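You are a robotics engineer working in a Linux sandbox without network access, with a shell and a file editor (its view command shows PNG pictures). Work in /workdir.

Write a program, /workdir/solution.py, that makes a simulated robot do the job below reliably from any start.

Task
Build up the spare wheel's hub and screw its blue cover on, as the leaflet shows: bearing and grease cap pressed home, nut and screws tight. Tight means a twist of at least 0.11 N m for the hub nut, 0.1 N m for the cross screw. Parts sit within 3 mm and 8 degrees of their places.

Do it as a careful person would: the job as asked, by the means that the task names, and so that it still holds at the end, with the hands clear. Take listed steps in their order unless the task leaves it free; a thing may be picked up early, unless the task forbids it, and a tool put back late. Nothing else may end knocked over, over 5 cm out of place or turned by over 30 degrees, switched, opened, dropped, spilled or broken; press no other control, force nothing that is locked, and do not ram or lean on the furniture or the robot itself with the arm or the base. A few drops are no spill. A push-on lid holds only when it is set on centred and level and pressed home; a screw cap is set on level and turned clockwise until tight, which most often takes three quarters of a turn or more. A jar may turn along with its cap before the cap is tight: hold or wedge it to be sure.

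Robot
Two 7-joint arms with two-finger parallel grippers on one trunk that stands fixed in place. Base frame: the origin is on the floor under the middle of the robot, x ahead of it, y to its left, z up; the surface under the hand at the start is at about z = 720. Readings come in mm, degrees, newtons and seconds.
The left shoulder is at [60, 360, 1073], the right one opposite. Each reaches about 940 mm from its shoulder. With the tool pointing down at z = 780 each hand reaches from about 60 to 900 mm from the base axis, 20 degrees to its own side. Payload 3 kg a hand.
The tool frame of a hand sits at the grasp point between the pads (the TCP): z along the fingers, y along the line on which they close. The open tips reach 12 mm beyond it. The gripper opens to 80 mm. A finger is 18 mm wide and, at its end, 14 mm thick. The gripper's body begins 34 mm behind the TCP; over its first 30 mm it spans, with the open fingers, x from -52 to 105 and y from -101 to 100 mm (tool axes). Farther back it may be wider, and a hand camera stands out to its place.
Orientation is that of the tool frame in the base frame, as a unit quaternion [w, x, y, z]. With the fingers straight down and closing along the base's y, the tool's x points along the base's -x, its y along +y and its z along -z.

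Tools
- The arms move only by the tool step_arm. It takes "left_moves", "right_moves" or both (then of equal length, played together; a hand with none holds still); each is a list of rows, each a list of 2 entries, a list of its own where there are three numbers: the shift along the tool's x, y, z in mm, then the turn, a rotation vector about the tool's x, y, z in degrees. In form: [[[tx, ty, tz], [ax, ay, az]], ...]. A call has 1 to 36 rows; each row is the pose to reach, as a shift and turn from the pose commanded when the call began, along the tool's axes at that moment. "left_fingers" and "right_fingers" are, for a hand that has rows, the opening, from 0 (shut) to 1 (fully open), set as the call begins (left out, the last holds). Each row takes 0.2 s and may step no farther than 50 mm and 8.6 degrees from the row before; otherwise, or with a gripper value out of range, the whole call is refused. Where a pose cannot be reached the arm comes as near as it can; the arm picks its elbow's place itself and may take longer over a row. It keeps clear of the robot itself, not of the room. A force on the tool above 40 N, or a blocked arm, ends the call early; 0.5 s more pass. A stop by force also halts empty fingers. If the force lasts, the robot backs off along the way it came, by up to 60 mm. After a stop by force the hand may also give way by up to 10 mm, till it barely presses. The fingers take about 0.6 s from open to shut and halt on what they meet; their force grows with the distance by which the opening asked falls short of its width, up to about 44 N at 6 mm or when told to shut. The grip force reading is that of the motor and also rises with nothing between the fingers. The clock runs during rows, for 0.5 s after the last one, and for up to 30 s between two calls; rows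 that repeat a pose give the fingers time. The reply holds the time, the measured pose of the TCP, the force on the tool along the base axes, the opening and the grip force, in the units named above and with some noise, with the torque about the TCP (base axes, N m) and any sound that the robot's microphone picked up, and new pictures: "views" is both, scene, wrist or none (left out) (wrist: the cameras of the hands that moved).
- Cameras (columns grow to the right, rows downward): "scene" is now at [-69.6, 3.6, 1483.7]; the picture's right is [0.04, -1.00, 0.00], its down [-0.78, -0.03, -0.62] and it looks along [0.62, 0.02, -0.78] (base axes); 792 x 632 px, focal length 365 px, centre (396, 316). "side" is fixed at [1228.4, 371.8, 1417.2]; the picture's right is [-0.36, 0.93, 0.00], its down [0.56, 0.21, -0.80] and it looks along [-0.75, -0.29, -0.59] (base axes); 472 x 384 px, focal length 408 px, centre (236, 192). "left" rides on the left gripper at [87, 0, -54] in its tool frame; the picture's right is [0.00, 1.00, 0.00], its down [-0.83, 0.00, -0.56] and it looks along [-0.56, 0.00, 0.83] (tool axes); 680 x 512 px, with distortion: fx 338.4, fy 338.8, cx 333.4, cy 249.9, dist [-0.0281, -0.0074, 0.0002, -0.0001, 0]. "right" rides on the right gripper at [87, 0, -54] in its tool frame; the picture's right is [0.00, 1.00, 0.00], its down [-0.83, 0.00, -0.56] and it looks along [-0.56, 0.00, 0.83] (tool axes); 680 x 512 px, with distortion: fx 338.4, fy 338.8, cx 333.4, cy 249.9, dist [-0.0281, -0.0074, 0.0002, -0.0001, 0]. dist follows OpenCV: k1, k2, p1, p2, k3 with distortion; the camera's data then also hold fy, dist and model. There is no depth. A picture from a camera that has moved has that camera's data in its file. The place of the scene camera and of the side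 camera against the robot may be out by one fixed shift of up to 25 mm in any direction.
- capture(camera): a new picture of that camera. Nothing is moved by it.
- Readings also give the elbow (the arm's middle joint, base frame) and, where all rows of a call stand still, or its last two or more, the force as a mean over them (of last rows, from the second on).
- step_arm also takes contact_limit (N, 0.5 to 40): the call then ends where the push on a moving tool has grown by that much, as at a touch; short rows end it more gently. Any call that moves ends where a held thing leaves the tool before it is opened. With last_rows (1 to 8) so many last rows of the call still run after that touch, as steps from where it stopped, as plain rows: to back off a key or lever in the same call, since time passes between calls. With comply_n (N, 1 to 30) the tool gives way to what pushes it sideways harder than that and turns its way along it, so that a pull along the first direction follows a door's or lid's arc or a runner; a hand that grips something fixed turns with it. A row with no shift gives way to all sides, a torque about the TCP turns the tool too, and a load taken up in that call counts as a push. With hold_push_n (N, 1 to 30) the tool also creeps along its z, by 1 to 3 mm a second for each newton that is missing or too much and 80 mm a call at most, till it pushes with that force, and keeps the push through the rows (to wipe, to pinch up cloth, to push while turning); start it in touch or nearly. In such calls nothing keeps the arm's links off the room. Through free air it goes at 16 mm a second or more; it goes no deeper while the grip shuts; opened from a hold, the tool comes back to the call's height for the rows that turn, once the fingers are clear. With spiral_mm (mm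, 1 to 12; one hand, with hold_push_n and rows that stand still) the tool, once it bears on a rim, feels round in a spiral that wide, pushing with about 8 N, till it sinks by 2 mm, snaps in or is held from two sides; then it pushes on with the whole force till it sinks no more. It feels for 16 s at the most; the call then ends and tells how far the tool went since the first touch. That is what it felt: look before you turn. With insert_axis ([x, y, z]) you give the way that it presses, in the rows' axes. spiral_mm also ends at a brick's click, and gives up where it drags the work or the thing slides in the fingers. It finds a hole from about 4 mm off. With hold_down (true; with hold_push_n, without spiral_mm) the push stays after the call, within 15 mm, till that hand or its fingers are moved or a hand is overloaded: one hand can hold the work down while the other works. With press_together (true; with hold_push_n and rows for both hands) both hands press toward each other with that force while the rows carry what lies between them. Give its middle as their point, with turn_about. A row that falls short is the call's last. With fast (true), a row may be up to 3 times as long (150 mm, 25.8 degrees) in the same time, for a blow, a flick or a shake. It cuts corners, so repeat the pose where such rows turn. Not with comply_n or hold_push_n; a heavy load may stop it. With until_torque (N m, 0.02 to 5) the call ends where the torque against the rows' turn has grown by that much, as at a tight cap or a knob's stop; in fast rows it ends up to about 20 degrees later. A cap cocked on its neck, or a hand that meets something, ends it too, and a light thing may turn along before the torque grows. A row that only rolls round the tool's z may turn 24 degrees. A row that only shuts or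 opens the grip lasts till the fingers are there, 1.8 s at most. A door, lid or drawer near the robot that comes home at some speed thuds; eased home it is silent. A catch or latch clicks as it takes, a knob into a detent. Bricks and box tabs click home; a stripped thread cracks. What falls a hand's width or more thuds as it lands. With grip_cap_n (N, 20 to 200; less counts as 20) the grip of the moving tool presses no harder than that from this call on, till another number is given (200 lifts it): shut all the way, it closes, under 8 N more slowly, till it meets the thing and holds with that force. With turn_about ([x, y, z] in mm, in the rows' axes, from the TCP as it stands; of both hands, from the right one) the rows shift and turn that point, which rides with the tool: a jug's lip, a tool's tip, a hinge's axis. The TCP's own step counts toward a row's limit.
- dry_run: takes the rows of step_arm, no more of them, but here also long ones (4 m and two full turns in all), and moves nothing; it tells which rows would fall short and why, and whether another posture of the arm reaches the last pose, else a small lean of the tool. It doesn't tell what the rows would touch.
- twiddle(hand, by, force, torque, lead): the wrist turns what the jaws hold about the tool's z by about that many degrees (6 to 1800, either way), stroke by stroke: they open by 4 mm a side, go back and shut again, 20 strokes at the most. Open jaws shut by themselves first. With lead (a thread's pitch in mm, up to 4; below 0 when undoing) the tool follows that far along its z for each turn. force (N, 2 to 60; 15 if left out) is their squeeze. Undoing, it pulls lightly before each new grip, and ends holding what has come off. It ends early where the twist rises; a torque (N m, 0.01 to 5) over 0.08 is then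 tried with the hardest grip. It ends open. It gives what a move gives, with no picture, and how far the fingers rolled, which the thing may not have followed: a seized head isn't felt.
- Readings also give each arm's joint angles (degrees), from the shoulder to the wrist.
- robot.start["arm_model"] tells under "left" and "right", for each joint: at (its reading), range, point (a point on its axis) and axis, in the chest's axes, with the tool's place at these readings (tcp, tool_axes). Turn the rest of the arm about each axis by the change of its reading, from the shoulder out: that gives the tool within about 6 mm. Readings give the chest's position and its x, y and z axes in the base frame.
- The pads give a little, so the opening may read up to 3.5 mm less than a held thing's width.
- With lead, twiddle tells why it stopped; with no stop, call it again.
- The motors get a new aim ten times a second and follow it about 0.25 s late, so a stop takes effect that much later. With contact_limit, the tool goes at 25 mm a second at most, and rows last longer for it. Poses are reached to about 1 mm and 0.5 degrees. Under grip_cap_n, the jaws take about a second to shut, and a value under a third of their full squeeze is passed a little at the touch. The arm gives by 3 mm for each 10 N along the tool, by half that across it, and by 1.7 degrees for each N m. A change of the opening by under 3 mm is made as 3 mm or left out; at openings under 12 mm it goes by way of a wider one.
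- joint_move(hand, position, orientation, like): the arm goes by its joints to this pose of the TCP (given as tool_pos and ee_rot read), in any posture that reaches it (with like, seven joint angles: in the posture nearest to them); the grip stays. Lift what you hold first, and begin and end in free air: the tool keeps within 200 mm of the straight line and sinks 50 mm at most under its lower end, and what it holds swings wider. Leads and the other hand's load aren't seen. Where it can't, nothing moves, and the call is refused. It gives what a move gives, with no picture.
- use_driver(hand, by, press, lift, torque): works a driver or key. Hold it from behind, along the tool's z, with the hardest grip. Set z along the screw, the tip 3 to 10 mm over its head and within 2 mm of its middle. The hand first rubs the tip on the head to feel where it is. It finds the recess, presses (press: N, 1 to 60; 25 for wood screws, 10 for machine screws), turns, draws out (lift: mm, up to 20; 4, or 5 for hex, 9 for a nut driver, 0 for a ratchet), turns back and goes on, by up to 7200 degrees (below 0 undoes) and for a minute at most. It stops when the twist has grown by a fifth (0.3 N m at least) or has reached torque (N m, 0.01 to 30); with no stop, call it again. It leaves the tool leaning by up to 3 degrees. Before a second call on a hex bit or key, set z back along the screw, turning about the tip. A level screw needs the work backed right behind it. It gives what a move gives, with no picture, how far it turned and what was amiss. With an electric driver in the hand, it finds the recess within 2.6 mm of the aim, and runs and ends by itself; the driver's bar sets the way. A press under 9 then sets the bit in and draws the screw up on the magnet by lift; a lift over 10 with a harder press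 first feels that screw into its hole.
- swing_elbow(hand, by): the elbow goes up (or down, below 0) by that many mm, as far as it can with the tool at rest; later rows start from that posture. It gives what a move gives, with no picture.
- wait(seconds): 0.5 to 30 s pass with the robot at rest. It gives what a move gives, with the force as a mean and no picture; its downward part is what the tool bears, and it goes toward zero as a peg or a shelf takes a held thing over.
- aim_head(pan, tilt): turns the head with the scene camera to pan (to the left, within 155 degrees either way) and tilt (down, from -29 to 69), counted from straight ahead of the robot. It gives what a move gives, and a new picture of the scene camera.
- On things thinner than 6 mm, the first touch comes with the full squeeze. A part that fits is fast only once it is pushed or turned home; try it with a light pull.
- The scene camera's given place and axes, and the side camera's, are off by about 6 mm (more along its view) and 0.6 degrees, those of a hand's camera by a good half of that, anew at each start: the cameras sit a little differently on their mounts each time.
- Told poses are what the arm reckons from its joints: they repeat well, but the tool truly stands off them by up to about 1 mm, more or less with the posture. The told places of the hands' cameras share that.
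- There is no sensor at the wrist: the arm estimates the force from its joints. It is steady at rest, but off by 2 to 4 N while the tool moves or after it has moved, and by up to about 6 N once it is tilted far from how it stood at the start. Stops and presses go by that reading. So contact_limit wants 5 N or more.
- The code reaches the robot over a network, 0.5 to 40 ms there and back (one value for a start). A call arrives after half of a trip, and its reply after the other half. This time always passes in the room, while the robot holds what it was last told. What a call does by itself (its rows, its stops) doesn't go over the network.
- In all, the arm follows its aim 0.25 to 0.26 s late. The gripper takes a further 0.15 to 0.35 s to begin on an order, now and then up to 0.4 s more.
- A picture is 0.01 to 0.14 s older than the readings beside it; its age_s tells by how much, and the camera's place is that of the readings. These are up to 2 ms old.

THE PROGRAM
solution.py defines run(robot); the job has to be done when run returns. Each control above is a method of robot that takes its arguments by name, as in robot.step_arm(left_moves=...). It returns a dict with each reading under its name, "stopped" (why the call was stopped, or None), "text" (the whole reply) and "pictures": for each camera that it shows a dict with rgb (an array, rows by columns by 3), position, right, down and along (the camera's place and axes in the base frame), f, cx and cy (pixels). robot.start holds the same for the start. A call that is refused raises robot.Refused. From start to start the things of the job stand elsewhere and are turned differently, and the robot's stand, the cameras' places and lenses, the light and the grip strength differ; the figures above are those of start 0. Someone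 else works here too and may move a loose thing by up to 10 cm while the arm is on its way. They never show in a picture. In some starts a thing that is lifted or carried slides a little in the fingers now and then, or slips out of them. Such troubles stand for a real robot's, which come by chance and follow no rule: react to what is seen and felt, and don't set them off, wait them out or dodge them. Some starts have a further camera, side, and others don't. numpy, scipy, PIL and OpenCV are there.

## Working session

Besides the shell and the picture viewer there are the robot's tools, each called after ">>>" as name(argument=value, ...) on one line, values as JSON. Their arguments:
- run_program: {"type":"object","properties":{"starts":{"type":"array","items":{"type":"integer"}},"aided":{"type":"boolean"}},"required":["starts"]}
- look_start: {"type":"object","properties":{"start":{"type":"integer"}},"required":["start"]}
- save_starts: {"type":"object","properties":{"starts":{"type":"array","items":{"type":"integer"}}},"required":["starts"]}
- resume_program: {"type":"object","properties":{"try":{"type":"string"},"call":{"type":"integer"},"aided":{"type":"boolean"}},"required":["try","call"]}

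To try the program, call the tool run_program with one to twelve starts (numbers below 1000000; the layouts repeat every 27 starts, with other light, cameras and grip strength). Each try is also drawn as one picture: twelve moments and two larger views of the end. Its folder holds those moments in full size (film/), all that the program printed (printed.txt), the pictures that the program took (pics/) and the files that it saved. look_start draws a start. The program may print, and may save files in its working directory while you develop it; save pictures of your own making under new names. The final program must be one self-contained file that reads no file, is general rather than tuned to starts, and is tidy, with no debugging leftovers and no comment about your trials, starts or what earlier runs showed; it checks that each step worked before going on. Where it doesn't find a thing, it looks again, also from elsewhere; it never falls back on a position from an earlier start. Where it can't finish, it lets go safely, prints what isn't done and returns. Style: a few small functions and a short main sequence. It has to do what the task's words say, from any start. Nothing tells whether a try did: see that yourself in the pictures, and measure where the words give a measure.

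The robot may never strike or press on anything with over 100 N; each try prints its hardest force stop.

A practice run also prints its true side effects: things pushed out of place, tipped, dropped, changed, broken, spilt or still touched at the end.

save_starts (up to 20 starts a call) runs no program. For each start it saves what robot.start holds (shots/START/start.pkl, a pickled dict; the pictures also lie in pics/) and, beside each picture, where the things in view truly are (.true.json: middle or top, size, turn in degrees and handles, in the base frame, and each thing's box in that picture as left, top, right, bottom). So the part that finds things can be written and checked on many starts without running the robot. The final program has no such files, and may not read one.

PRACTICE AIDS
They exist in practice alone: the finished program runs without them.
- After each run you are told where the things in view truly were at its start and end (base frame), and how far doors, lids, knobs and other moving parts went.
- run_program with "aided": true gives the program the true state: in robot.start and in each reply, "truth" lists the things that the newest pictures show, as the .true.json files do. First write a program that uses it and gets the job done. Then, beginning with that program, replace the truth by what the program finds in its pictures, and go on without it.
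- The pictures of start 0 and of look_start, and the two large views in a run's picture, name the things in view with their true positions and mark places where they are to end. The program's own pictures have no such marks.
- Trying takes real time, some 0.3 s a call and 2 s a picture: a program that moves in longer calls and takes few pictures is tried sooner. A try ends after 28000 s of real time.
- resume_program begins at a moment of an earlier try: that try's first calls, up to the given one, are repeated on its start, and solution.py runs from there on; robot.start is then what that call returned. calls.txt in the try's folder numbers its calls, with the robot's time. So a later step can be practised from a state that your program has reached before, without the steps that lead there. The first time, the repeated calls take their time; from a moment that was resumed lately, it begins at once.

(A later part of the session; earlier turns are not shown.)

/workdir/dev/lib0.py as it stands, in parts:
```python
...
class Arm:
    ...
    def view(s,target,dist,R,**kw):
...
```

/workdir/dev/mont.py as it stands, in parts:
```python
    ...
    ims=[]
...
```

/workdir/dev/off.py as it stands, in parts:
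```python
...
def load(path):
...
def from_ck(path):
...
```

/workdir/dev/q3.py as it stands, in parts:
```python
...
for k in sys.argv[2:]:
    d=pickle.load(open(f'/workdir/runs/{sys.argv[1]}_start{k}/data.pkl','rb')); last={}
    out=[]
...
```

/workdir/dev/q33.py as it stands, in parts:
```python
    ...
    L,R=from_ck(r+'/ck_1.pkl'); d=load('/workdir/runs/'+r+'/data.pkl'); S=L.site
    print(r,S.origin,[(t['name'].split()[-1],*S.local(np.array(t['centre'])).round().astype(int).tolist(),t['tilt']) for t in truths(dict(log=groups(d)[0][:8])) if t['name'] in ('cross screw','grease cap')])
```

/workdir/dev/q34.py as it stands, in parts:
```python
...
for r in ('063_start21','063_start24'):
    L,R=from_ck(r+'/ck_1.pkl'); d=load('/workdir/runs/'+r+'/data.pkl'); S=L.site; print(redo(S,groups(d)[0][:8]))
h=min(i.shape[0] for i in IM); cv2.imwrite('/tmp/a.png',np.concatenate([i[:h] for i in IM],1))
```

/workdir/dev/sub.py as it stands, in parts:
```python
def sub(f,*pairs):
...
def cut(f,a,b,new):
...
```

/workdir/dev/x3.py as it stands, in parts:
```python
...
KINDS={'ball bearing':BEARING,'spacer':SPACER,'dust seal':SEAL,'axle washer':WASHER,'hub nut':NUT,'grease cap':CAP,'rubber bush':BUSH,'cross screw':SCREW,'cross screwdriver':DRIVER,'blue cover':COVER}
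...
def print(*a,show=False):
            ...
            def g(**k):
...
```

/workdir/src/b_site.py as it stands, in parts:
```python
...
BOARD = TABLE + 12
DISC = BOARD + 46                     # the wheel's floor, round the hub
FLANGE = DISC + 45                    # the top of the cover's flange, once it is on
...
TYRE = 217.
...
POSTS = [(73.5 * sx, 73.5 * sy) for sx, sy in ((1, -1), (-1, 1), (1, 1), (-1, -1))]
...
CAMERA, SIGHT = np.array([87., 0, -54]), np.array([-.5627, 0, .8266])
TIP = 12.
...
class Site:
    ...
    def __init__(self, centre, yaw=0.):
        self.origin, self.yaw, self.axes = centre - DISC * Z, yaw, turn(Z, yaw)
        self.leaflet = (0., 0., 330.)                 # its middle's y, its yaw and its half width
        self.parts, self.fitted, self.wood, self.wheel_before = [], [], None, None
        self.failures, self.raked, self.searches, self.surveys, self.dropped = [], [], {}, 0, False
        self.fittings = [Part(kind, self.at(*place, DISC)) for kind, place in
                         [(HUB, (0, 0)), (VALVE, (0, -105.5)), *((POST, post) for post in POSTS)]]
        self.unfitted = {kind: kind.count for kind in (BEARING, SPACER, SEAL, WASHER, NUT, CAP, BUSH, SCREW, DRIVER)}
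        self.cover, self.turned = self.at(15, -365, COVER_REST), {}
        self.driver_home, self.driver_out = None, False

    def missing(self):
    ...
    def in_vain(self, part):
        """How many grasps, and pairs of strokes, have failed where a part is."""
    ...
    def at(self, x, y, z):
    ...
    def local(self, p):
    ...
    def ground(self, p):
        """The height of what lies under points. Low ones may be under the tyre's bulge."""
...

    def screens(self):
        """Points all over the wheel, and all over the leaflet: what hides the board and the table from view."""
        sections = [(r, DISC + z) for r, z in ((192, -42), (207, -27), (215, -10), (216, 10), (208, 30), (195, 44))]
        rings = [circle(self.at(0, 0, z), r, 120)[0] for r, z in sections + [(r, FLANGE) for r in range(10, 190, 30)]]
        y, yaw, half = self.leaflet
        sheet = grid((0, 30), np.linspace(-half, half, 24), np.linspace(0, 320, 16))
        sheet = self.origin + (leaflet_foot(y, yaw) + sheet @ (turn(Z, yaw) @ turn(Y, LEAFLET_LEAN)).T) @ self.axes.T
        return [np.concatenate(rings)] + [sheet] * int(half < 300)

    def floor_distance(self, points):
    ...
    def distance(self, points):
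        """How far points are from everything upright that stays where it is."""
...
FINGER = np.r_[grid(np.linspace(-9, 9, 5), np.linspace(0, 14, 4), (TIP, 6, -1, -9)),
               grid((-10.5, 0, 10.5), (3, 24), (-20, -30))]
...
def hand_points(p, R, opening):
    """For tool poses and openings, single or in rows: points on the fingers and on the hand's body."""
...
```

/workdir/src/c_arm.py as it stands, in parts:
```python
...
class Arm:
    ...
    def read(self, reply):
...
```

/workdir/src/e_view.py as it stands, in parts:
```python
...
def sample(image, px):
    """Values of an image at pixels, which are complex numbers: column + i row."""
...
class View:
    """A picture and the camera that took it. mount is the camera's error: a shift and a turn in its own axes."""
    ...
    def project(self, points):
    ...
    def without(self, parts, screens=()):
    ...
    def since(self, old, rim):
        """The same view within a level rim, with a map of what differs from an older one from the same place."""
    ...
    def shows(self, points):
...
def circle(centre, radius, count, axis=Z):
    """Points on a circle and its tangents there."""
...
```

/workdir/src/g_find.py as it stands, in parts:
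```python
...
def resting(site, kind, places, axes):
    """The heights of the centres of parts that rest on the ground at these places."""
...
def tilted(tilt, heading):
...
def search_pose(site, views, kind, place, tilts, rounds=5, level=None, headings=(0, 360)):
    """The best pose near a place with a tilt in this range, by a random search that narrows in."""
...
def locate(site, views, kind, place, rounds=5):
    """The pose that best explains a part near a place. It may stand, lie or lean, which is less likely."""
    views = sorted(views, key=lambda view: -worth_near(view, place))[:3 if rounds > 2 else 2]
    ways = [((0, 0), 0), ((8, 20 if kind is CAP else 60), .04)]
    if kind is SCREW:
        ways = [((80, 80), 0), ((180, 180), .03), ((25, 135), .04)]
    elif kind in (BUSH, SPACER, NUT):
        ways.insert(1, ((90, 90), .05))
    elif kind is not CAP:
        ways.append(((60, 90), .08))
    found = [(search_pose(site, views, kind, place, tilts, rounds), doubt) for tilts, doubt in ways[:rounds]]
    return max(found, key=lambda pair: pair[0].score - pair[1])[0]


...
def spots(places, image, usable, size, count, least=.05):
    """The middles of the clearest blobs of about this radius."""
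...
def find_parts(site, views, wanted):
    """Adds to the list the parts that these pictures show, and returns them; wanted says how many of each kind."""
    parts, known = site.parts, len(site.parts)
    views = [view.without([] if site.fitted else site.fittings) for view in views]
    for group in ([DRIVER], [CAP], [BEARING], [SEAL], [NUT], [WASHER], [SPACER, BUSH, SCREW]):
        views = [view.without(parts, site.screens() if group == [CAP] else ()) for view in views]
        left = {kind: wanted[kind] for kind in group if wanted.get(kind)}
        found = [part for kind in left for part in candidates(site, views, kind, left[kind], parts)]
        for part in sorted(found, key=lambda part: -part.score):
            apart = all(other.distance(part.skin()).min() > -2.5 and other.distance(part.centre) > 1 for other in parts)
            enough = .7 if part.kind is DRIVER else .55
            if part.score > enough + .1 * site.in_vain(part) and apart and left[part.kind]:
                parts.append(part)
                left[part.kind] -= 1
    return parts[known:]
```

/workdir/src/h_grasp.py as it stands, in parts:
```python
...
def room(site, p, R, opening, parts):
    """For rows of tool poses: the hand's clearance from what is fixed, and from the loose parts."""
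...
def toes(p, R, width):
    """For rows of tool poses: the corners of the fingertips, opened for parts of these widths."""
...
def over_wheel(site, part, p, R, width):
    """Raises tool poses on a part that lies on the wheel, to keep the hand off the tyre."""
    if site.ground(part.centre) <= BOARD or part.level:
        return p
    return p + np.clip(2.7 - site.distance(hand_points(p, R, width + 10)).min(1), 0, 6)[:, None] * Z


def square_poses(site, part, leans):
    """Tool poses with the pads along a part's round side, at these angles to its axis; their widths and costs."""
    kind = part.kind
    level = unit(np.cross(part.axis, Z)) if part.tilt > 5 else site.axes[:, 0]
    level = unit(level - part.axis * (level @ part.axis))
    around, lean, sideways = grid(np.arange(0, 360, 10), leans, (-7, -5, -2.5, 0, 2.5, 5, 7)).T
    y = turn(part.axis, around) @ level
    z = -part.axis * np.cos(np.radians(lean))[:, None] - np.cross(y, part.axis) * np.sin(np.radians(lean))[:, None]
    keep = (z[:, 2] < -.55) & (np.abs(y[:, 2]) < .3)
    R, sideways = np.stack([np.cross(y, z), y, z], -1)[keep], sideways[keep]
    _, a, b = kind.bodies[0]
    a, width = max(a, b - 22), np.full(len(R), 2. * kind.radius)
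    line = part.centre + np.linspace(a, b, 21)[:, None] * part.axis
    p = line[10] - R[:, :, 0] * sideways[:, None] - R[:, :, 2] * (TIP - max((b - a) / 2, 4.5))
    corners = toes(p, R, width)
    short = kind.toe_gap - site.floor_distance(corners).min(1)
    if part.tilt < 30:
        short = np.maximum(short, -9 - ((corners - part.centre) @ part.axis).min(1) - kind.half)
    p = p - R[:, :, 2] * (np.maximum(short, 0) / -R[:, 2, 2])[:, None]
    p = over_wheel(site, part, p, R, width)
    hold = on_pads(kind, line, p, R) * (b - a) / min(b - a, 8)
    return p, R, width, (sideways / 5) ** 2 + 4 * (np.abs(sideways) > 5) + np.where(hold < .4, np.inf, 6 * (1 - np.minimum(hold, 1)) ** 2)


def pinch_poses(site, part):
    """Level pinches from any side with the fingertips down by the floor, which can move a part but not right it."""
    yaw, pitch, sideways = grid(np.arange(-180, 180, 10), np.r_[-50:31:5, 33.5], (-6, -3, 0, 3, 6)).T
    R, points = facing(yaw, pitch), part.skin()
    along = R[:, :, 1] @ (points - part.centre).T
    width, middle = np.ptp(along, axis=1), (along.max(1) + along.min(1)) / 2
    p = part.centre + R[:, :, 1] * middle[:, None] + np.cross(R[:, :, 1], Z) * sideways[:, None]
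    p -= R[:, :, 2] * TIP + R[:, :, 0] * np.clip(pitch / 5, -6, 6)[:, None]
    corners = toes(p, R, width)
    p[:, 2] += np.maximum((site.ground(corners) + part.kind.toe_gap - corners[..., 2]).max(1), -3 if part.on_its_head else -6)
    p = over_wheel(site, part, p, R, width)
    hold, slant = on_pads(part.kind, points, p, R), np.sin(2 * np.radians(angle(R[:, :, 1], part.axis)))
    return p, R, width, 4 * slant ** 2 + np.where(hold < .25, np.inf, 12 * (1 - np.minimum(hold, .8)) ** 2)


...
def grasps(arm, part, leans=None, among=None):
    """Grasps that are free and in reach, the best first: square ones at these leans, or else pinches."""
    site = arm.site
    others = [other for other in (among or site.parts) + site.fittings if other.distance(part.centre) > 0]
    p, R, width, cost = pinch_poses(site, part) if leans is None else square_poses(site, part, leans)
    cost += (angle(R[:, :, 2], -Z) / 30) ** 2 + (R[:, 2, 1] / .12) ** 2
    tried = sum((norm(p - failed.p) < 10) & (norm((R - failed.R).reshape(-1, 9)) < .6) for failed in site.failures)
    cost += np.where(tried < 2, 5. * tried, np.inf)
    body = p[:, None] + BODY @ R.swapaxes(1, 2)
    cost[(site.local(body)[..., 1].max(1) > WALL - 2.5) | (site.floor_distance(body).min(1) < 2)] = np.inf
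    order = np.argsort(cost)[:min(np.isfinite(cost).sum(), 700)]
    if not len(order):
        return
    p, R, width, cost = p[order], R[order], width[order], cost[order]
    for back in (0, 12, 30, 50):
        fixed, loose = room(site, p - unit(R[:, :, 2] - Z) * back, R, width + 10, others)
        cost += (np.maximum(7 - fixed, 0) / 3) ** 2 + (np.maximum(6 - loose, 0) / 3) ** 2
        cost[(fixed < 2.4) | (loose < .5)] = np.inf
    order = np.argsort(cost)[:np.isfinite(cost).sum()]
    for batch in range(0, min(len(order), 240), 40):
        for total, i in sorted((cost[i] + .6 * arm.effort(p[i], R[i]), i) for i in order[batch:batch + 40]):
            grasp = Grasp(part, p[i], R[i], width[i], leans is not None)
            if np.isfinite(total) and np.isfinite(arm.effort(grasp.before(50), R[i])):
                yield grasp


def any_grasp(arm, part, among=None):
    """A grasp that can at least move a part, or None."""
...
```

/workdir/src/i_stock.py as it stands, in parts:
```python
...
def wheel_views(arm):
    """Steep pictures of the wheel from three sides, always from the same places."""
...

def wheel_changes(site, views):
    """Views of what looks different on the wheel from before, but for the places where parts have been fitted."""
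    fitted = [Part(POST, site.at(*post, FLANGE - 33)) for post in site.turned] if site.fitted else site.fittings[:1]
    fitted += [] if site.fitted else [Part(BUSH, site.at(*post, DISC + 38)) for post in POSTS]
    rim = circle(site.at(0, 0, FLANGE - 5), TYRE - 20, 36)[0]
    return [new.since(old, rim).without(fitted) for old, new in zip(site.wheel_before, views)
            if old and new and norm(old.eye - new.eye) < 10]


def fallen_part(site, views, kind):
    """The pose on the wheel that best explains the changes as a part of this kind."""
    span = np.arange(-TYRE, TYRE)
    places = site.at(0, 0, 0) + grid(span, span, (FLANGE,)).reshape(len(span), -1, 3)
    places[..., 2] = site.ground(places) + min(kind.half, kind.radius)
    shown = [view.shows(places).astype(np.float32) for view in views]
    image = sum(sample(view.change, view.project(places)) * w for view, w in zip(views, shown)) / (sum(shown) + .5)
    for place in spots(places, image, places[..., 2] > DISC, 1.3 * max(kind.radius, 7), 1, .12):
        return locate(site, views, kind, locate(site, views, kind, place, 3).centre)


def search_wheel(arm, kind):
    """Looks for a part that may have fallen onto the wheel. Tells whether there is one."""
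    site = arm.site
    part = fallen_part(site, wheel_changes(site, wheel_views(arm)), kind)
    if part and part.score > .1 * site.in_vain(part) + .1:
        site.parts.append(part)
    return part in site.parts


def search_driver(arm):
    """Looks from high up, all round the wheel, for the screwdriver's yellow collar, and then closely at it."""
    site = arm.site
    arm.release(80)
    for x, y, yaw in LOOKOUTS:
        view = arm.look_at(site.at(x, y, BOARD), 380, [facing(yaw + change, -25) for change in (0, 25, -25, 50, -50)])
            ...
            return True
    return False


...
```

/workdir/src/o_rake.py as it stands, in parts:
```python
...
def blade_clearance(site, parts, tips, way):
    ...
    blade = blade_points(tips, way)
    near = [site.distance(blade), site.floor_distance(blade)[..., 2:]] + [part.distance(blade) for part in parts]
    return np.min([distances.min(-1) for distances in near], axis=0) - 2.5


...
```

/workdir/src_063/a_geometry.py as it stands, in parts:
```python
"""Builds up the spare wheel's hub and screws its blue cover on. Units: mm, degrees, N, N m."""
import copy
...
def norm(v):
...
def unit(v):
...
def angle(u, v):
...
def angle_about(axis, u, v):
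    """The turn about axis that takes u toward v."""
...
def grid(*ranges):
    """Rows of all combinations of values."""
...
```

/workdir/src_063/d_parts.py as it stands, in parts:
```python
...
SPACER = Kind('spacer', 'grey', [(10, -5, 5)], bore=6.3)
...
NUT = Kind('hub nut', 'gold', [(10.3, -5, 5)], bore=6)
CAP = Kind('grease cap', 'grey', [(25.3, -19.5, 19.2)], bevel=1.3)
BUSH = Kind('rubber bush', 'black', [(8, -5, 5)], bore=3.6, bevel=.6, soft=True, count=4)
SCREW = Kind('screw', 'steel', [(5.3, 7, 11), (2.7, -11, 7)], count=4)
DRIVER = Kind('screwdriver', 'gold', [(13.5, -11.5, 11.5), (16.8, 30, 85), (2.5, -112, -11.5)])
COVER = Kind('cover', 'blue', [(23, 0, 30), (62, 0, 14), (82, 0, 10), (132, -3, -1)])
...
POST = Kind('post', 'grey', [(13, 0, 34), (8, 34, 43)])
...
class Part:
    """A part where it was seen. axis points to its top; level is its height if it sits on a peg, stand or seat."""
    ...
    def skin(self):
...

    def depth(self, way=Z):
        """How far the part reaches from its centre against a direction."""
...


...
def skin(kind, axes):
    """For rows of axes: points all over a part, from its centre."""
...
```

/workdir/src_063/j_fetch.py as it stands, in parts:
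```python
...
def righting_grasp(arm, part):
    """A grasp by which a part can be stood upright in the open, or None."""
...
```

```bash
cd /workdir; export OMP_NUM_THREADS=1 OPENBLAS_NUM_THREADS=1; cp -r src src_066; ls runs/066_start39 runs/066_start40 | tr '\n' ' '; cat > dev/q40.py <<'E'
exec(open('/workdir/dev/off.py').read())
def st(*a): pass
L,R=from_ck('066_start39/ck_9.pkl'); S=L.site
print([(p.kind.name,S.local(p.centre).round(1),round(p.tilt)) for p in S.parts])
for part in S.parts:
    if S.ground(part.centre)>BOARD:
        for leans in (np.arange(-150,151,5),None):
            p,R_,w,cost=pinch_poses(S,part) if leans is None else square_poses(S,part,leans)
            ok=np.isfinite(cost); f,l=room(S,p[ok],R_[ok],w[ok]+10,[o for o in S.parts+S.fittings if o.distance(part.centre)>0])
            print(len(p),ok.sum(),(f>2.4).sum(),(l>.5).sum(),((f>2.4)&(l>.5)).sum())
        print(any_grasp(L,part))
E
python dev/q40.py; grep -h -E "fallen" runs/06*/log.txt | grep -o -E "truth.*" | grep -o -E "\([-0-9, ]+\)" | sort -u | tr -d '(),' | awk '{r=sqrt($1*$1+$2*$2); if(r>115) printf "r%.0f z%d t%d; ", r,$3,$4}'
```

```text
runs/066_start39: calls.txt ck_1.pkl ck_2.pkl ck_3.pkl ck_4.pkl ck_5.pkl ck_6.pkl ck_7.pkl ck_8.pkl ck_9.pkl data.pkl film film.png log.txt pics printed.txt solution.py  runs/066_start40: calls.txt ck_1.pkl ck_10.pkl ck_11.pkl ck_12.pkl ck_13.pkl ck_14.pkl ck_15.pkl ck_2.pkl ck_3.pkl ck_4.pkl ck_5.pkl ck_6.pkl ck_7.pkl ck_8.pkl ck_9.pkl data.pkl film film.png log.txt pics printed.txt solution.py [('screw', array([ -4.3, 274. , 743. ]), 0), ('screw', array([ -4.7, 320.8, 743. ]), 0), ('screw', array([ 66.1, 408.5, 736.5]), 80), ('screw', array([ 99.3, 354.6, 736.5]), 80), ('rubber bush', array([ 37.5,  93.3, 783.7]), 0), ('rubber bush', array([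 37.6,  93.2, 783.7]), 0), ('screwdriver', array([-97.9, 307.5, 744.2]), 87)]
5796 160 94 2 0
3240 202 93 22 0
None
5796 160 94 2 0
3240 203 91 22 0
None
r141 z827 t78; r150 z826 t94; r161 z845 t11; r137 z829 t0; r151 z827 t12; 
```

```bash
cd /workdir; export OMP_NUM_THREADS=1; cat dev/mont.py; cat > dev/q41.py <<'E'
exec(open('/workdir/dev/off.py').read())
ims=[]
for k in (32,34,38,42):
    d=load(f'runs/066_start{k}/data.pkl'); n=0
    for l in d['log']:
        T=[t for t in l['truth'] or [] if t['name']=='grease cap' and t['tilt']>60]
        if T and n<4:
            v=View(l['pic'],l['mount'],l['opening']); px=v.project(np.array(T[0]['centre']))
            if not(90<px.real<590 and 90<px.imag<420): continue
            x,y=int(px.real),int(px.imag); ims.append(cv2.resize(l['pic']['rgb'][y-85:y+85,x-85:x+85,::-1],None,fx=1.6,fy=1.6,interpolation=cv2.INTER_CUBIC)); n+=1; print(k,l['n'],T[0]['centre'],T[0]['tilt'],T[0]['yaw'])
    ims+=[0*ims[0]]*(4-n)
cv2.imwrite('v/cap.png',np.vstack([np.hstack(ims[i:i+4]) for i in range(0,16,4)]))
E
python dev/q41.py
```

```text
import sys,cv2,numpy as np
def mont(files,out,cols=3,rot=False,scale=1,crop=None,label=True):
    ims=[]
    for f in files:
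        im=cv2.imread(f) if isinstance(f,str) else f
        if crop: im=im[crop[1]:crop[3],crop[0]:crop[2]]
        if rot: im=im[::-1,::-1]
        im=cv2.resize(np.ascontiguousarray(im),None,fx=scale,fy=scale,interpolation=cv2.INTER_CUBIC if scale>1 else cv2.INTER_AREA)
        if label and isinstance(f,str): cv2.putText(im,f.split('/')[-1][:-4],(3,14),0,.5,(0,255,255),1)
        ims.append(im)
    h=max(i.shape[0] for i in ims); w=max(i.shape[1] for i in ims)
    rows=(len(ims)+cols-1)//cols
    W=np.zeros((rows*h,cols*w,3),np.uint8)
    for k,im in enumerate(ims): W[k//cols*h:k//cols*h+im.shape[0],k%cols*w:k%cols*w+im.shape[1]]=im
    cv2.imwrite(out,W)
32 51 [550.0, 218.0, 803.0] 180 109.0
32 52 [550.0, 218.0, 803.0] 180 109.0
32 53 [550.0, 218.0, 803.0] 180 109.0
32 54 [550.0, 218.0, 803.0] 180 109.0
34 37 [472.0, 295.0, 806.0] 85 -170.0
34 38 [472.0, 295.0, 806.0] 85 -170.0
34 39 [472.0, 295.0, 806.0] 85 -170.0
34 52 [478.0, 304.0, 804.0] 90 166.0
38 43 [449.0, 204.0, 805.0] 90 -175.0
38 44 [449.0, 204.0, 805.0] 90 -175.0
38 45 [449.0, 204.0, 805.0] 90 -175.0
42 37 [338.0, 119.0, 804.0] 90 171.0
42 38 [338.0, 119.0, 804.0] 90 171.0
42 39 [338.0, 119.0, 804.0] 90 171.0
42 48 [362.0, 78.0, 804.0] 90 -145.0
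```

View /workdir/v/cap.png

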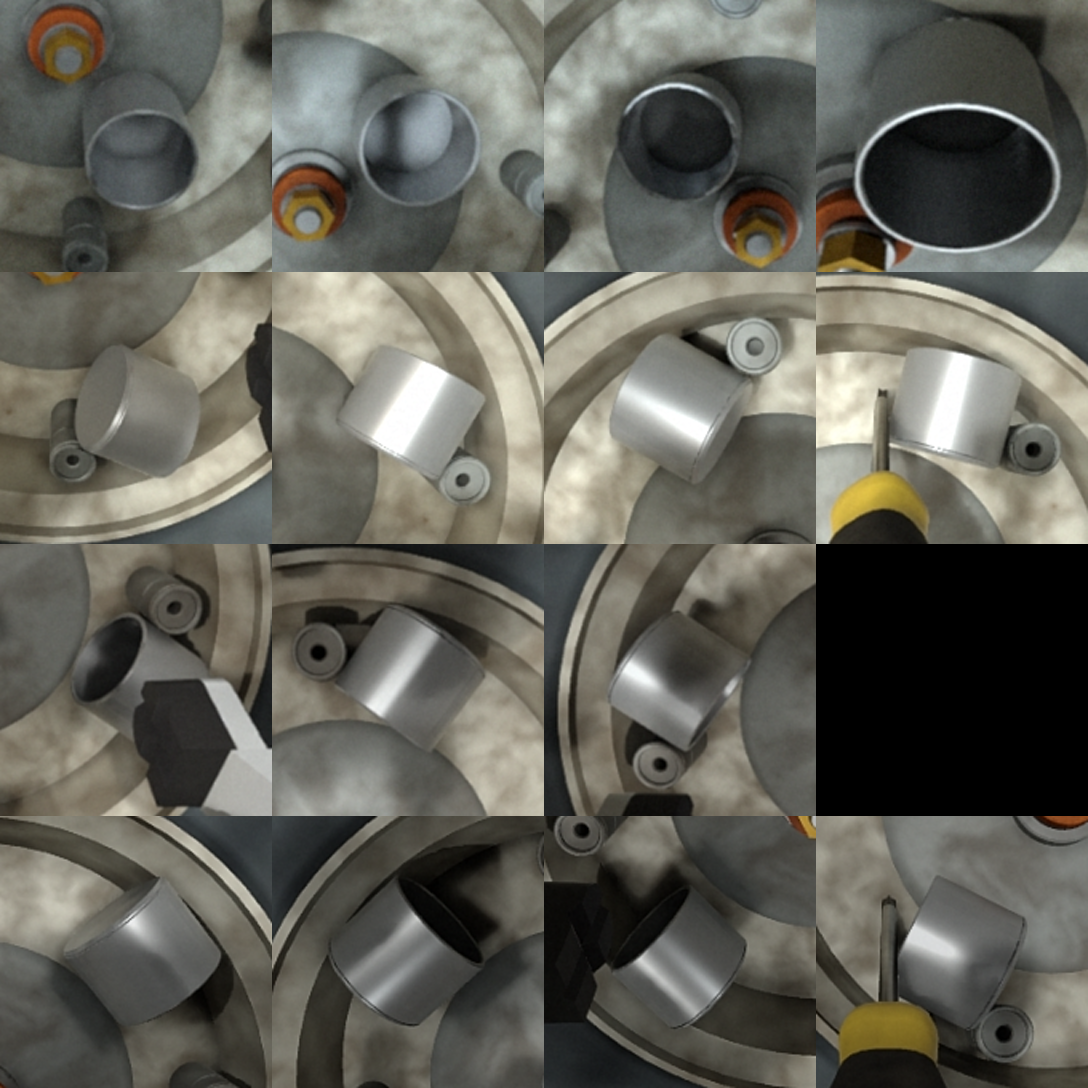

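```bash
cd /workdir; export OMP_NUM_THREADS=1 OPENBLAS_NUM_THREADS=1; cat > dev/q40.py <<'E'
exec(open('/workdir/dev/off.py').read())
def st(*a): pass
L,R=from_ck('066_start39/ck_9.pkl'); S=L.site
part=[p for p in S.parts if S.ground(p.centre)>BOARD][0]
p,R_,w,cost=square_poses(S,part,np.arange(-150,151,5)); ok=np.isfinite(cost); p,R_,w=p[ok],R_[ok],w[ok]
h=hand_points(p,R_,w+10); D=np.array([o.distance(h) for o in S.fittings]+[S.distance(h)])
for i in range(len(p)):
    if abs(R_[i,2,2])>.999 and abs((p[i]-part.centre)@R_[i,:,0])<1: print(round(angle_about(Z,Y,R_[i,:,1])),p[i,2].round(1),D[:,i].min(1), D[:,i].argmin(1))
print(len(FINGER))
E
python dev/q40.py
```

```text
60 794.8 [ 20.7 109.   93.8  41.2  -2.7  93.3   2.6] [269 275 199 212 178 277  82]
70 794.8 [ 20.7 105.1  83.3  27.4  -2.5  93.9   2.7] [270 275 272 213 182 277 184]
80 794.8 [ 20.7 105.9  73.5  12.2  -2.7 100.5   0.7] [271 276 272 213 182 277 174]
-120 794.8 [ 27.7 148.7  93.8  41.2  -2.7 137.8   2.6] [251 251 198 185  86 247 182]
-110 794.8 [ 28.5 148.5 110.8  27.4  -2.5 136.8   2.7] [249 251 197 184  82 247 199]
-100 794.8 [ 27.4 149.7 108.8  12.2  -2.7 138.    0.7] [247 249 251 184  82 247  90]
92
```

```bash
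cd /workdir; export OMP_NUM_THREADS=1 OPENBLAS_NUM_THREADS=1; cat > /tmp/e.py <<'E'
exec(open('/workdir/dev/sub.py').read())
# --- finding
sub('g_find.py',"""    ways = [((0, 0), 0), ((8, 20 if kind is CAP else 60), .04)]
    if kind is SCREW:
        ways = [((80, 80), 0), ((180, 180), .03), ((25, 135), .04)]
    elif kind in (BUSH, SPACER, NUT):
        ways.insert(1, ((90, 90), .05))
    elif kind is not CAP:
        ways.append(((60, 90), .08))
    found = [(search_pose(site, views, kind, place, tilts, rounds), doubt) for tilts, doubt in ways[:rounds]]
    return max(found, key=lambda pair: pair[0].score - pair[1])[0]
""","""    ways = [((0, 0), 0), ((8, 60), .04), ((60, 90), .08)]
    if kind is SCREW:
        ways = [((80, 80), 0), ((180, 180), .03), ((25, 135), .04)]
    elif kind in (BUSH, SPACER, NUT):
        ways = [((0, 0), 0), ((90, 90), .05), ((8, 60), .04)]
    elif kind is CAP:
        ways = [((0, 0), 0), ((90, 90), .1), ((8, 20), .04), ((70, 90), .15)]
    found = [(search_pose(site, views, kind, place, tilts, rounds), doubt) for tilts, doubt in ways[:rounds]]
    part = max(found, key=lambda pair: pair[0].score - pair[1])[0]
    if kind is CAP and part.axis @ site.cap_top < -.2:
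        part.axis = -part.axis
    return part
""")
sub('b_site.py',"""        self.driver_home, self.driver_out = None, False
""","""        self.driver_home, self.driver_out, self.blocked = None, False, []
        self.cap_top = Z                              # both ends of the cap have the same outline
""","""    def screens(self):""","""    def give(self, p):
        \"\"\"The wheel's top is reckoned a little too high: by how much, where points lie on it.\"\"\"
        return 4 * Z * (self.ground(p) > DISC + 40)[..., None]

    def screens(self):""")
cut('i_stock.py','def wheel_changes','def search_driver','''def wheel_changes(site, views):
    """Views of what looks different on the wheel from before, but for the parts that are fitted or known."""
    known = [Part(POST, site.at(*post, FLANGE - 33)) for post in site.turned] if site.fitted else site.fittings[:1]
    known += [] if site.fitted else [Part(BUSH, site.at(*post, DISC + 38)) for post in POSTS]
    known += [part for part in site.parts if site.ground(part.centre) > BOARD]
    rim = circle(site.at(0, 0, FLANGE - 5), TYRE - 20, 36)[0]
    return [new.since(old, rim).without(known) for old, new in zip(site.wheel_before, views)
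            if old and new and norm(old.eye - new.eye) < 10]


def fallen_part(site, views, kind):
    """The pose on the wheel that best explains the changes as a part of this kind; None if nothing has changed."""
    span = np.arange(-TYRE, TYRE)
    places = site.at(0, 0, 0) + grid(span, span, (FLANGE,)).reshape(len(span), -1, 3)
    places[..., 2] = site.ground(places) + min(kind.half, kind.radius)
    shown = [view.shows(places).astype(np.float32) for view in views]
    image = sum(sample(view.change, view.project(places)) * w for view, w in zip(views, shown)) / (sum(shown) + .5)
    found = [locate(site, views, kind, locate(site, views, kind, place, 3).centre)
             for place in spots(places, image, places[..., 2] > DISC, 1.3 * max(kind.radius, 7), 5, .07)]
    return max(found, key=lambda part: part.score - .1 * site.in_vain(part), default=None)


def search_wheel(arm, kind):
    """Looks for a part that may have fallen onto the wheel. Tells whether there is one."""
    site = arm.site
    part = fallen_part(site, wheel_changes(site, wheel_views(arm)), kind)
    if part and part.score > .1 * site.in_vain(part) + .22:
        site.parts.append(part)
    return part in site.parts


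''')
E
python /tmp/e.py; cat > dev/q42.py <<'E'
exec(open('/workdir/dev/off.py').read())
import re
for k in map(int,sys.argv[2:]):
    run=f'{sys.argv[1]}_start{k}'; d=load(f'runs/{run}/data.pkl'); log=d['log']
    L,R=from_ck(run+'/ck_1.pkl'); S=L.site
    def V(l): return View(l['pic'],l['mount'],l['opening'])
    tg=[S.at(0,0,FLANGE)+45*tilted(90,y+180) for y in (40,-50,-140)]
    def isw(l,j): return l['side']=='left' and l['opening']>75 and norm(l['p']+l['R']@(CAMERA+SIGHT*210)-tg[j])<4
    idx=[i for i in range(len(log)-2) if all(isw(log[i+j],j) for j in range(3))]
    last=None; done=set()
    for i in idx:
        T=[]
        for l in log[i:i+3]:
            T+=[t for t in l['truth'] if t['name'] in KINDS and not any(o['name']==t['name'] and norm(np.subtract(o['centre'],t['centre']))<3 for o in T)]
        cov=any(t['name']=='blue cover' and norm(S.local(np.array(t['centre']))[:2])<20 for t in T)
        if cov!=last:
            last=cov; S.wheel_before=[V(l) for l in log[i:i+3]]; S.fitted=[Part(COVER,S.at(0,0,FLANGE))]*cov; continue
        on=[t for t in T if t['centre'][2]>775 and norm(S.local(np.array(t['centre']))[:2])>25 and min(norm(S.local(np.array(t['centre']))[:2]-POSTS))>6 and 'driver' not in t['name'] and 'cover' not in t['name']]
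        S.turned={p:0 for p in POSTS if any(t['name']=='cross screw' and norm(S.local(np.array(t['centre']))[:2]-p)<6 for t in T)}
        key=str([(np.array(t['centre'])//4).tolist() for t in on])
        if key in done: continue
        done.add(key); S.parts=[]; vs=[V(l) for l in log[i:i+3]]
        kind=KINDS[on[0]['name']] if on else SCREW if cov else BUSH; out=[]; t0=time.time()
        for n in range(len(on)+1):
            f=fallen_part(S,wheel_changes(S,vs),kind)
            if not f: out.append('None'); break
            t=min(on,key=lambda t:norm(f.centre-t['centre'])) if on else None
            e=norm(f.centre-t['centre']) if t else 99
            out.append('%.2f '%f.score+('e%.1f %d/%d'%(e,f.tilt,t['tilt']) if e<15 else 'X%s'%S.local(f.centre).round())); S.parts.append(f)
        print(k,i,kind.name,len(on),' | '.join(out),'%.1fs'%((time.time()-t0)/len(out)),flush=True)
E
(python dev/q42.py 066 32 34 37 38 39 40 > /tmp/a.txt 2>&1 & python dev/q42.py 066 42 43 46 49 52 53 > /tmp/b.txt 2>&1; wait); cat /tmp/a.txt /tmp/b.txt
```

```text
32 42 hub nut 1 0.71 e0.3 0/180 | 0.46 e4.5 8/180 0.4s
32 51 grease cap 1 0.81 e3.7 9/180 | None 0.3s
34 28 hub nut 1 0.73 e0.3 0/0 | 0.30 e1.4 10/0 0.4s
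34 37 grease cap 1 0.61 e1.5 84/85 | 0.40 e8.6 17/85 0.4s
37 50 hub nut 1 0.77 e1.1 0/0 | 0.31 e3.8 11/0 0.6s
38 34 hub nut 1 0.64 e0.8 90/90 | 0.36 e9.3 9/90 0.4s
38 43 grease cap 1 0.75 e1.5 89/90 | 0.51 X[ -1. 109. 840.] 0.4s
39 34 hub nut 1 0.80 e1.4 9/12 | 0.50 e2.5 9/12 0.4s
39 43 grease cap 1 0.86 e2.9 8/8 | 0.22 X[-20.  49. 809.] 0.4s
39 52 rubber bush 1 0.78 e0.7 0/180 | 0.19 X[  6.  33. 789.] 0.6s
39 56 rubber bush 2 0.79 e0.8 90/90 | 0.77 e0.6 0/180 | 0.42 e2.4 90/90 0.8s
40 31 hub nut 1 0.62 e0.9 90/90 | 0.33 e1.8 90/90 0.3s
40 43 grease cap 1 1.24 e0.9 13/11 | 0.74 X[-51. 142. 852.] 0.5s
40 52 rubber bush 1 0.63 e1.8 0/0 | 0.48 X[ 10.  20. 787.] 0.9s
40 56 rubber bush 2 0.80 e1.6 0/0 | 0.62 e1.9 0/0 | 0.49 X[  9.  19. 787.] 0.9s
40 94 screw 1 0.41 e1.2 83/78 | 0.51 e13.0 80/78 0.4s
40 102 screw 2 0.59 e2.0 86/107 | 0.39 e2.9 100/78 | 0.44 e13.2 80/78 0.6s
42 28 hub nut 1 0.69 e1.5 19/19 | 0.36 e3.0 32/19 0.5s
42 37 grease cap 1 0.61 e2.5 90/90 | 0.66 e13.6 17/90 0.4s
43 34 hub nut 1 0.67 e0.6 90/90 | 0.29 e0.9 90/90 0.3s
43 49 grease cap 1 0.83 e0.9 0/0 | 0.47 X[ -1.  50. 808.] 0.4s
43 58 rubber bush 1 0.69 e0.9 0/180 | 0.48 X[  9.  20. 787.] 0.6s
43 64 rubber bush 2 0.73 e1.5 0/0 | 0.61 e1.0 0/180 | 0.47 X[  9.  21. 789.] 0.7s
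43 108 screw 1 0.60 e0.8 80/81 | 0.29 e2.4 79/81 0.4s
43 116 screw 2 0.64 e2.8 99/94 | 0.59 e0.8 80/81 | 0.53 e5.7 101/94 0.5s
43 133 screw 1 0.65 e1.4 98/94 | 0.55 e5.3 104/94 0.3s
46 34 hub nut 1 0.62 e1.3 0/180 | 0.26 X[-89.  72. 809.] 0.5s
46 60 hub nut 1 0.74 e0.5 0/180 | 0.27 e3.3 0/180 0.4s
46 69 grease cap 1 0.76 e1.2 0/0 | 0.36 X[ 41.  55. 808.] 0.4s
46 78 rubber bush 1 0.79 e1.5 90/92 | 0.45 X[  9.  21. 787.] 0.8s
46 82 rubber bush 2 0.82 e2.6 9/3 | 0.76 e1.5 90/92 | 0.38 e3.4 39/3 1.0s
46 104 rubber bush 1 0.76 e0.7 90/90 | 0.47 X[  9.  21. 787.] 0.9s
46 200 rubber bush 1 0.72 e0.6 90/90 | 0.45 X[  9.  21. 786.] 1.1s
46 229 screw 1 0.54 e1.3 50/45 | 0.35 e2.0 49/45 0.6s
46 233 screw 2 0.64 e0.8 80/81 | 0.50 e0.7 41/45 | 0.41 e1.0 45/45 0.6s
49 37 hub nut 1 0.69 e1.6 8/5 | None 0.2s
49 46 grease cap 1 0.72 e2.5 89/90 | 0.40 X[ -1.  92. 804.] 0.3s
52 30 hub nut 1 0.66 e0.8 0/0 | None 0.2s
52 39 grease cap 1 0.46 e1.9 8/6 | 0.49 X[-11. 107. 841.] 0.5s
52 48 rubber bush 1 0.63 e1.0 0/0 | 0.33 e5.4 90/0 0.8s
52 52 rubber bush 2 0.71 e0.4 0/0 | 0.65 e1.1 0/0 | 0.53 e5.6 8/0 0.8s
52 151 rubber bush 2 0.73 e0.6 0/0 | 0.65 e0.2 0/0 | 0.41 e5.9 15/0 0.8s
53 31 hub nut 1 0.74 e0.7 0/0 | 0.42 e4.1 18/0 0.4s
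53 40 rubber bush 0 0.46 X[ 97.  65. 813.] 0.8s
53 49 rubber bush 1 0.65 e0.7 0/180 | 0.40 e5.7 0/180 0.6s
53 53 rubber bush 2 0.68 e0.9 0/0 | 0.66 e0.8 0/180 | 0.43 e5.2 20/180 0.8s
53 69 rubber bush 1 0.67 e0.8 0/0 | 0.40 e2.5 0/0 0.7s
```

```bash
cd /workdir; export OMP_NUM_THREADS=1 OPENBLAS_NUM_THREADS=1; cat > /tmp/e.py <<'E'
exec(open('/workdir/dev/sub.py').read())
sub('d_parts.py',"""    def depth(self, way=Z):""","""    def apart_from(self, others, slack):
        return all(other.distance(self.skin()).min() > -slack and other.distance(self.centre) > 1 for other in others)

    def depth(self, way=Z):""")
sub('g_find.py',"""            apart = all(other.distance(part.skin()).min() > -2.5 and other.distance(part.centre) > 1 for other in parts)
""","","""site.in_vain(part) and apart and left[part.kind]:""","""site.in_vain(part) and part.apart_from(parts, 2.5) and left[part.kind]:""")
sub('i_stock.py',"""    return max(found, key=lambda part: part.score - .1 * site.in_vain(part), default=None)
""","""    found = [part for part in found if part.apart_from(site.parts + site.fittings, 6)
             and part.centre[2] < resting(site, kind, part.centre[None], part.axis[None])[0] + 8]
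    return max(found, key=lambda part: part.score - .1 * site.in_vain(part), default=None)
""","""as a part of this kind; None if nothing has changed.""","""as a part of this kind, or None.""")
# --- grasping
sub('h_grasp.py',"""    return p + np.clip(2.7 - site.distance(hand_points(p, R, width + 10)).min(1), 0, 6)[:, None] * Z
""","""    hand = hand_points(p + site.give(part.centre), R, width + 10)
    return p + np.clip(2.7 - site.distance(hand).min(1), 0, 6)[:, None] * Z
""","""    _, a, b = kind.bodies[0]
    a, width = max(a, b - 22), np.full(len(R), 2. * kind.radius)
    line = part.centre + np.linspace(a, b, 21)[:, None] * part.axis
    p = line[10] - R[:, :, 0] * sideways[:, None] - R[:, :, 2] * (TIP - max((b - a) / 2, 4.5))
""","""    (_, a, b), width = kind.bodies[0], np.full(len(R), 2. * kind.radius)
    line, half = part.centre + np.linspace(a, b, 21)[:, None] * part.axis, min((b - a) / 2, 11)
    spare = (b - a) / 2 - half                        # a long part is held near its upper end, or anywhere if it lies
    p = line[10] + spare * part.axis[2] * part.axis - R[:, :, 2] * (TIP - max(half, 4.5))
    p -= R[:, :, 0] * (sideways * (1 + spare / 7 * np.abs(R[:, :, 0] @ part.axis)))[:, None]
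""","""    return p, R, width, (sideways / 5) ** 2 + 4 * (np.abs(sideways) > 5) + np.where(hold < .4, np.inf, 6 * (1 - np.minimum(hold, 1)) ** 2)
""","""    cost = (sideways / 5) ** 2 + 4 * (np.abs(sideways) > 5) + 6 * (1 - np.minimum(hold, 1)) ** 2
    return p, R, width, np.where(hold < .4, np.inf, cost)
""","""    p[:, 2] += np.maximum((site.ground(corners) + part.kind.toe_gap - corners[..., 2]).max(1), -3 if part.on_its_head else -6)
""","""    short = (site.ground(corners) + part.kind.toe_gap - corners[..., 2]).max(1)
    p[:, 2] += np.maximum(short, -3 if part.on_its_head else -6)
""","""        fixed, loose = room(site, p - unit(R[:, :, 2] - Z) * back, R, width + 10, others)
""","""        fixed, loose = room(site, p - unit(R[:, :, 2] - Z) * back + site.give(part.centre), R, width + 10, others)
""")
sub('o_rake.py',"""    near = [site.distance(blade), site.floor_distance(blade)[..., 2:]] + [part.distance(blade) for part in parts]
""","""    near = [site.distance(blade + site.give(blade)), site.floor_distance(blade)[..., 2:]]
    near += [part.distance(blade) for part in parts]
""")
E
python /tmp/e.py; (python dev/q42.py 066 32 34 37 38 39 40 > /tmp/a.txt 2>&1 & python dev/q42.py 066 42 43 46 49 52 53 > /tmp/b.txt 2>&1; wait); cat /tmp/a.txt /tmp/b.txt | sed 's/ [0-9.]*s$//' | grep -v "1 [0-9.]* e[0-3].[0-9] [0-9/]* | None"
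cat > dev/q43.py <<'E'
exec(open('/workdir/dev/off.py').read())
def st(*a): pass
L,R=from_ck('066_start39/ck_7.pkl'); S=L.site; S.parts=[p for p in S.parts if p.kind is DRIVER]
def test(part):
    S.parts=S.parts[:1]+[part]; t0=time.time(); g=righting_grasp(L,part); tag='right'
    if not g: g=any_grasp(L,part); tag='any'
    print(part.kind.name,S.local(part.centre).round(),round(part.tilt),g and (tag,g.square,'tipz %.1f'%(toes(g.p[None],g.R[None],np.array([g.width]))[0,:,2].min()),'w %.0f'%g.width,'lean %.0f'%angle(g.R[:,2],-Z)),'%.1fs'%(time.time()-t0))
for a in (20,100,200,300):
    for r in (88,96):
        # cap rolled against a post
        pa=45+90*(a//90); d=np.degrees(np.arccos((r*r+104**2-38.5**2)/(2*r*104)))*(1 if a%200 else -1); u=tilted(90,pa+d)
        test(Part(CAP,S.at(0,0,804.3)+r*u,u))
test(Part(CAP,S.at(10,50,802.5),-Z)); test(Part(CAP,S.at(0,98,798.5),Z)); test(Part(CAP,S.at(80,330,757.3),X));  test(Part(CAP,S.at(80,330,751.5),-Z))
S.fitted=[Part(COVER,S.at(0,0,FLANGE))]
for c,t,h in (((-35,138,826),84,10),((-75,132,827),99,30),((-75,132,827),85,120),((-25,78,833),51,100),((-42,85,829),80,0),((-75,48,830),87,0),((0,175,830),80,0),((0,128,827),80,90),((0,50,838),70,0),((0,75,833),80,0)):
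    test(Part(SCREW,S.at(*c),tilted(t,h)))
E
python dev/q43.py
```

```text
34 28 hub nut 1 0.73 e0.3 0/0 | 0.01 X[-30.  29. 788.]
37 50 hub nut 1 0.77 e1.1 0/0 | 0.15 X[-115.    9.  811.]
38 43 grease cap 1 0.75 e1.5 89/90 | 0.51 X[ -1. 109. 840.]
39 43 grease cap 1 0.86 e2.9 8/8 | 0.22 X[-20.  49. 809.]
39 52 rubber bush 1 0.78 e0.7 0/180 | 0.19 X[  6.  33. 789.]
39 56 rubber bush 2 0.79 e0.8 90/90 | 0.77 e0.6 0/180 | 0.26 X[  1.  80. 791.]
40 52 rubber bush 1 0.63 e1.8 0/0 | 0.14 e13.8 14/0
40 56 rubber bush 2 0.80 e1.6 0/0 | 0.62 e1.9 0/0 | 0.19 X[ 93.  90. 835.]
40 94 screw 1 0.41 e1.2 83/78 | 0.51 e13.0 80/78
40 102 screw 2 0.59 e2.0 86/107 | 0.39 e2.9 100/78 | 0.44 e13.2 80/78
42 28 hub nut 1 0.69 e1.5 19/19 | 0.06 X[ -8.  37. 788.]
43 58 rubber bush 1 0.69 e0.9 0/180 | 0.06 X[ 33.  -7. 788.]
43 64 rubber bush 2 0.73 e1.5 0/0 | 0.61 e1.0 0/180 | 0.14 X[  5.  69. 791.]
43 116 screw 2 0.64 e2.8 99/94 | 0.59 e0.8 80/81 | 0.53 e5.7 101/94
43 133 screw 1 0.65 e1.4 98/94 | 0.55 e5.3 104/94
46 34 hub nut 1 0.62 e1.3 0/180 | 0.26 X[-89.  72. 809.]
46 78 rubber bush 1 0.79 e1.5 90/92 | 0.08 X[-30. -56. 789.]
46 82 rubber bush 2 0.82 e2.6 9/3 | 0.76 e1.5 90/92 | 0.13 X[ 31.  -7. 789.]
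46 104 rubber bush 1 0.76 e0.7 90/90 | 0.18 X[-49.  98. 783.]
46 200 rubber bush 1 0.72 e0.6 90/90 | 0.18 X[-50.  98. 782.]
46 233 screw 2 0.64 e0.8 80/81 | 0.50 e0.7 41/45 | None
52 39 grease cap 1 0.46 e1.9 8/6 | 0.49 X[-11. 107. 841.]
52 48 rubber bush 1 0.63 e1.0 0/0 | 0.19 X[ 27.  26. 791.]
52 52 rubber bush 2 0.71 e0.4 0/0 | 0.65 e1.1 0/0 | 0.19 X[ 27.  25. 791.]
52 151 rubber bush 2 0.73 e0.6 0/0 | 0.65 e0.2 0/0 | 0.19 X[-66.  55. 786.]
53 31 hub nut 1 0.74 e0.7 0/0 | 0.04 X[-57.  11. 788.]
53 40 rubber bush 0 0.46 X[ 97.  65. 813.]
53 49 rubber bush 1 0.65 e0.7 0/180 | 0.18 X[-75.  58. 787.]
53 53 rubber bush 2 0.68 e0.9 0/0 | 0.66 e0.8 0/180 | 0.24 X[-54.  96. 783.]
53 69 rubber bush 1 0.67 e0.8 0/0 | 0.25 X[-54.  96. 782.]
grease cap [ 36.  80. 804.] 90 ('right', True, 'tipz 795.3', 'w 51', 'lean 15') 0.4s
grease cap [ 38.  88. 804.] 90 None 1.5s
grease cap [-80.  36. 804.] 90 ('right', True, 'tipz 795.3', 'w 51', 'lean 15') 0.4s
grease cap [-88.  38. 804.] 90 None 1.4s
grease cap [-80. -36. 804.] 90 ('right', True, 'tipz 795.3', 'w 51', 'lean 15') 0.4s
grease cap [-88. -38. 804.] 90 None 1.5s
grease cap [ 80. -36. 804.] 90 ('right', True, 'tipz 795.3', 'w 51', 'lean 15') 0.4s
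grease cap [ 88. -38. 804.] 90 None 1.4s
grease cap [ 10.  50. 802.] 180 None 1.7s
grease cap [ -0.  98. 798.] 0 ('right', True, 'tipz 795.8', 'w 51', 'lean 0') 1.4s
grease cap [ 80. 330. 757.] 90 ('right', True, 'tipz 746.2', 'w 51', 'lean 40') 0.2s
grease cap [ 80. 330. 752.] 180 None 0.8s
screw [-35. 138. 826.] 84 ('any', True, 'tipz 824.8', 'w 11', 'lean 1') 0.6s
screw [-75. 132. 827.] 99 ('any', False, 'tipz 825.2', 'w 23', 'lean 5') 1.3s
screw [-75. 132. 827.] 85 ('right', True, 'tipz 824.8', 'w 11', 'lean 35') 0.2s
screw [-25.  78. 833.] 51 ('right', True, 'tipz 833.3', 'w 11', 'lean 6') 0.9s
screw [-42.  85. 829.] 80 ('any', False, 'tipz 825.2', 'w 23', 'lean 5') 1.6s
screw [-75.  48. 830.] 87 ('any', False, 'tipz 825.2', 'w 18', 'lean 0') 1.2s
screw [  0. 175. 830.] 80 ('right', True, 'tipz 824.8', 'w 11', 'lean 30') 0.3s
screw [ -0. 128. 827.] 80 ('right', True, 'tipz 824.8', 'w 11', 'lean 30') 0.2s
screw [  0.  50. 838.] 70 ('right', True, 'tipz 835.8', 'w 11', 'lean 20') 0.3s
screw [ -0.  75. 833.] 80 ('any', True, 'tipz 829.1', 'w 11', 'lean 10') 0.5s
```

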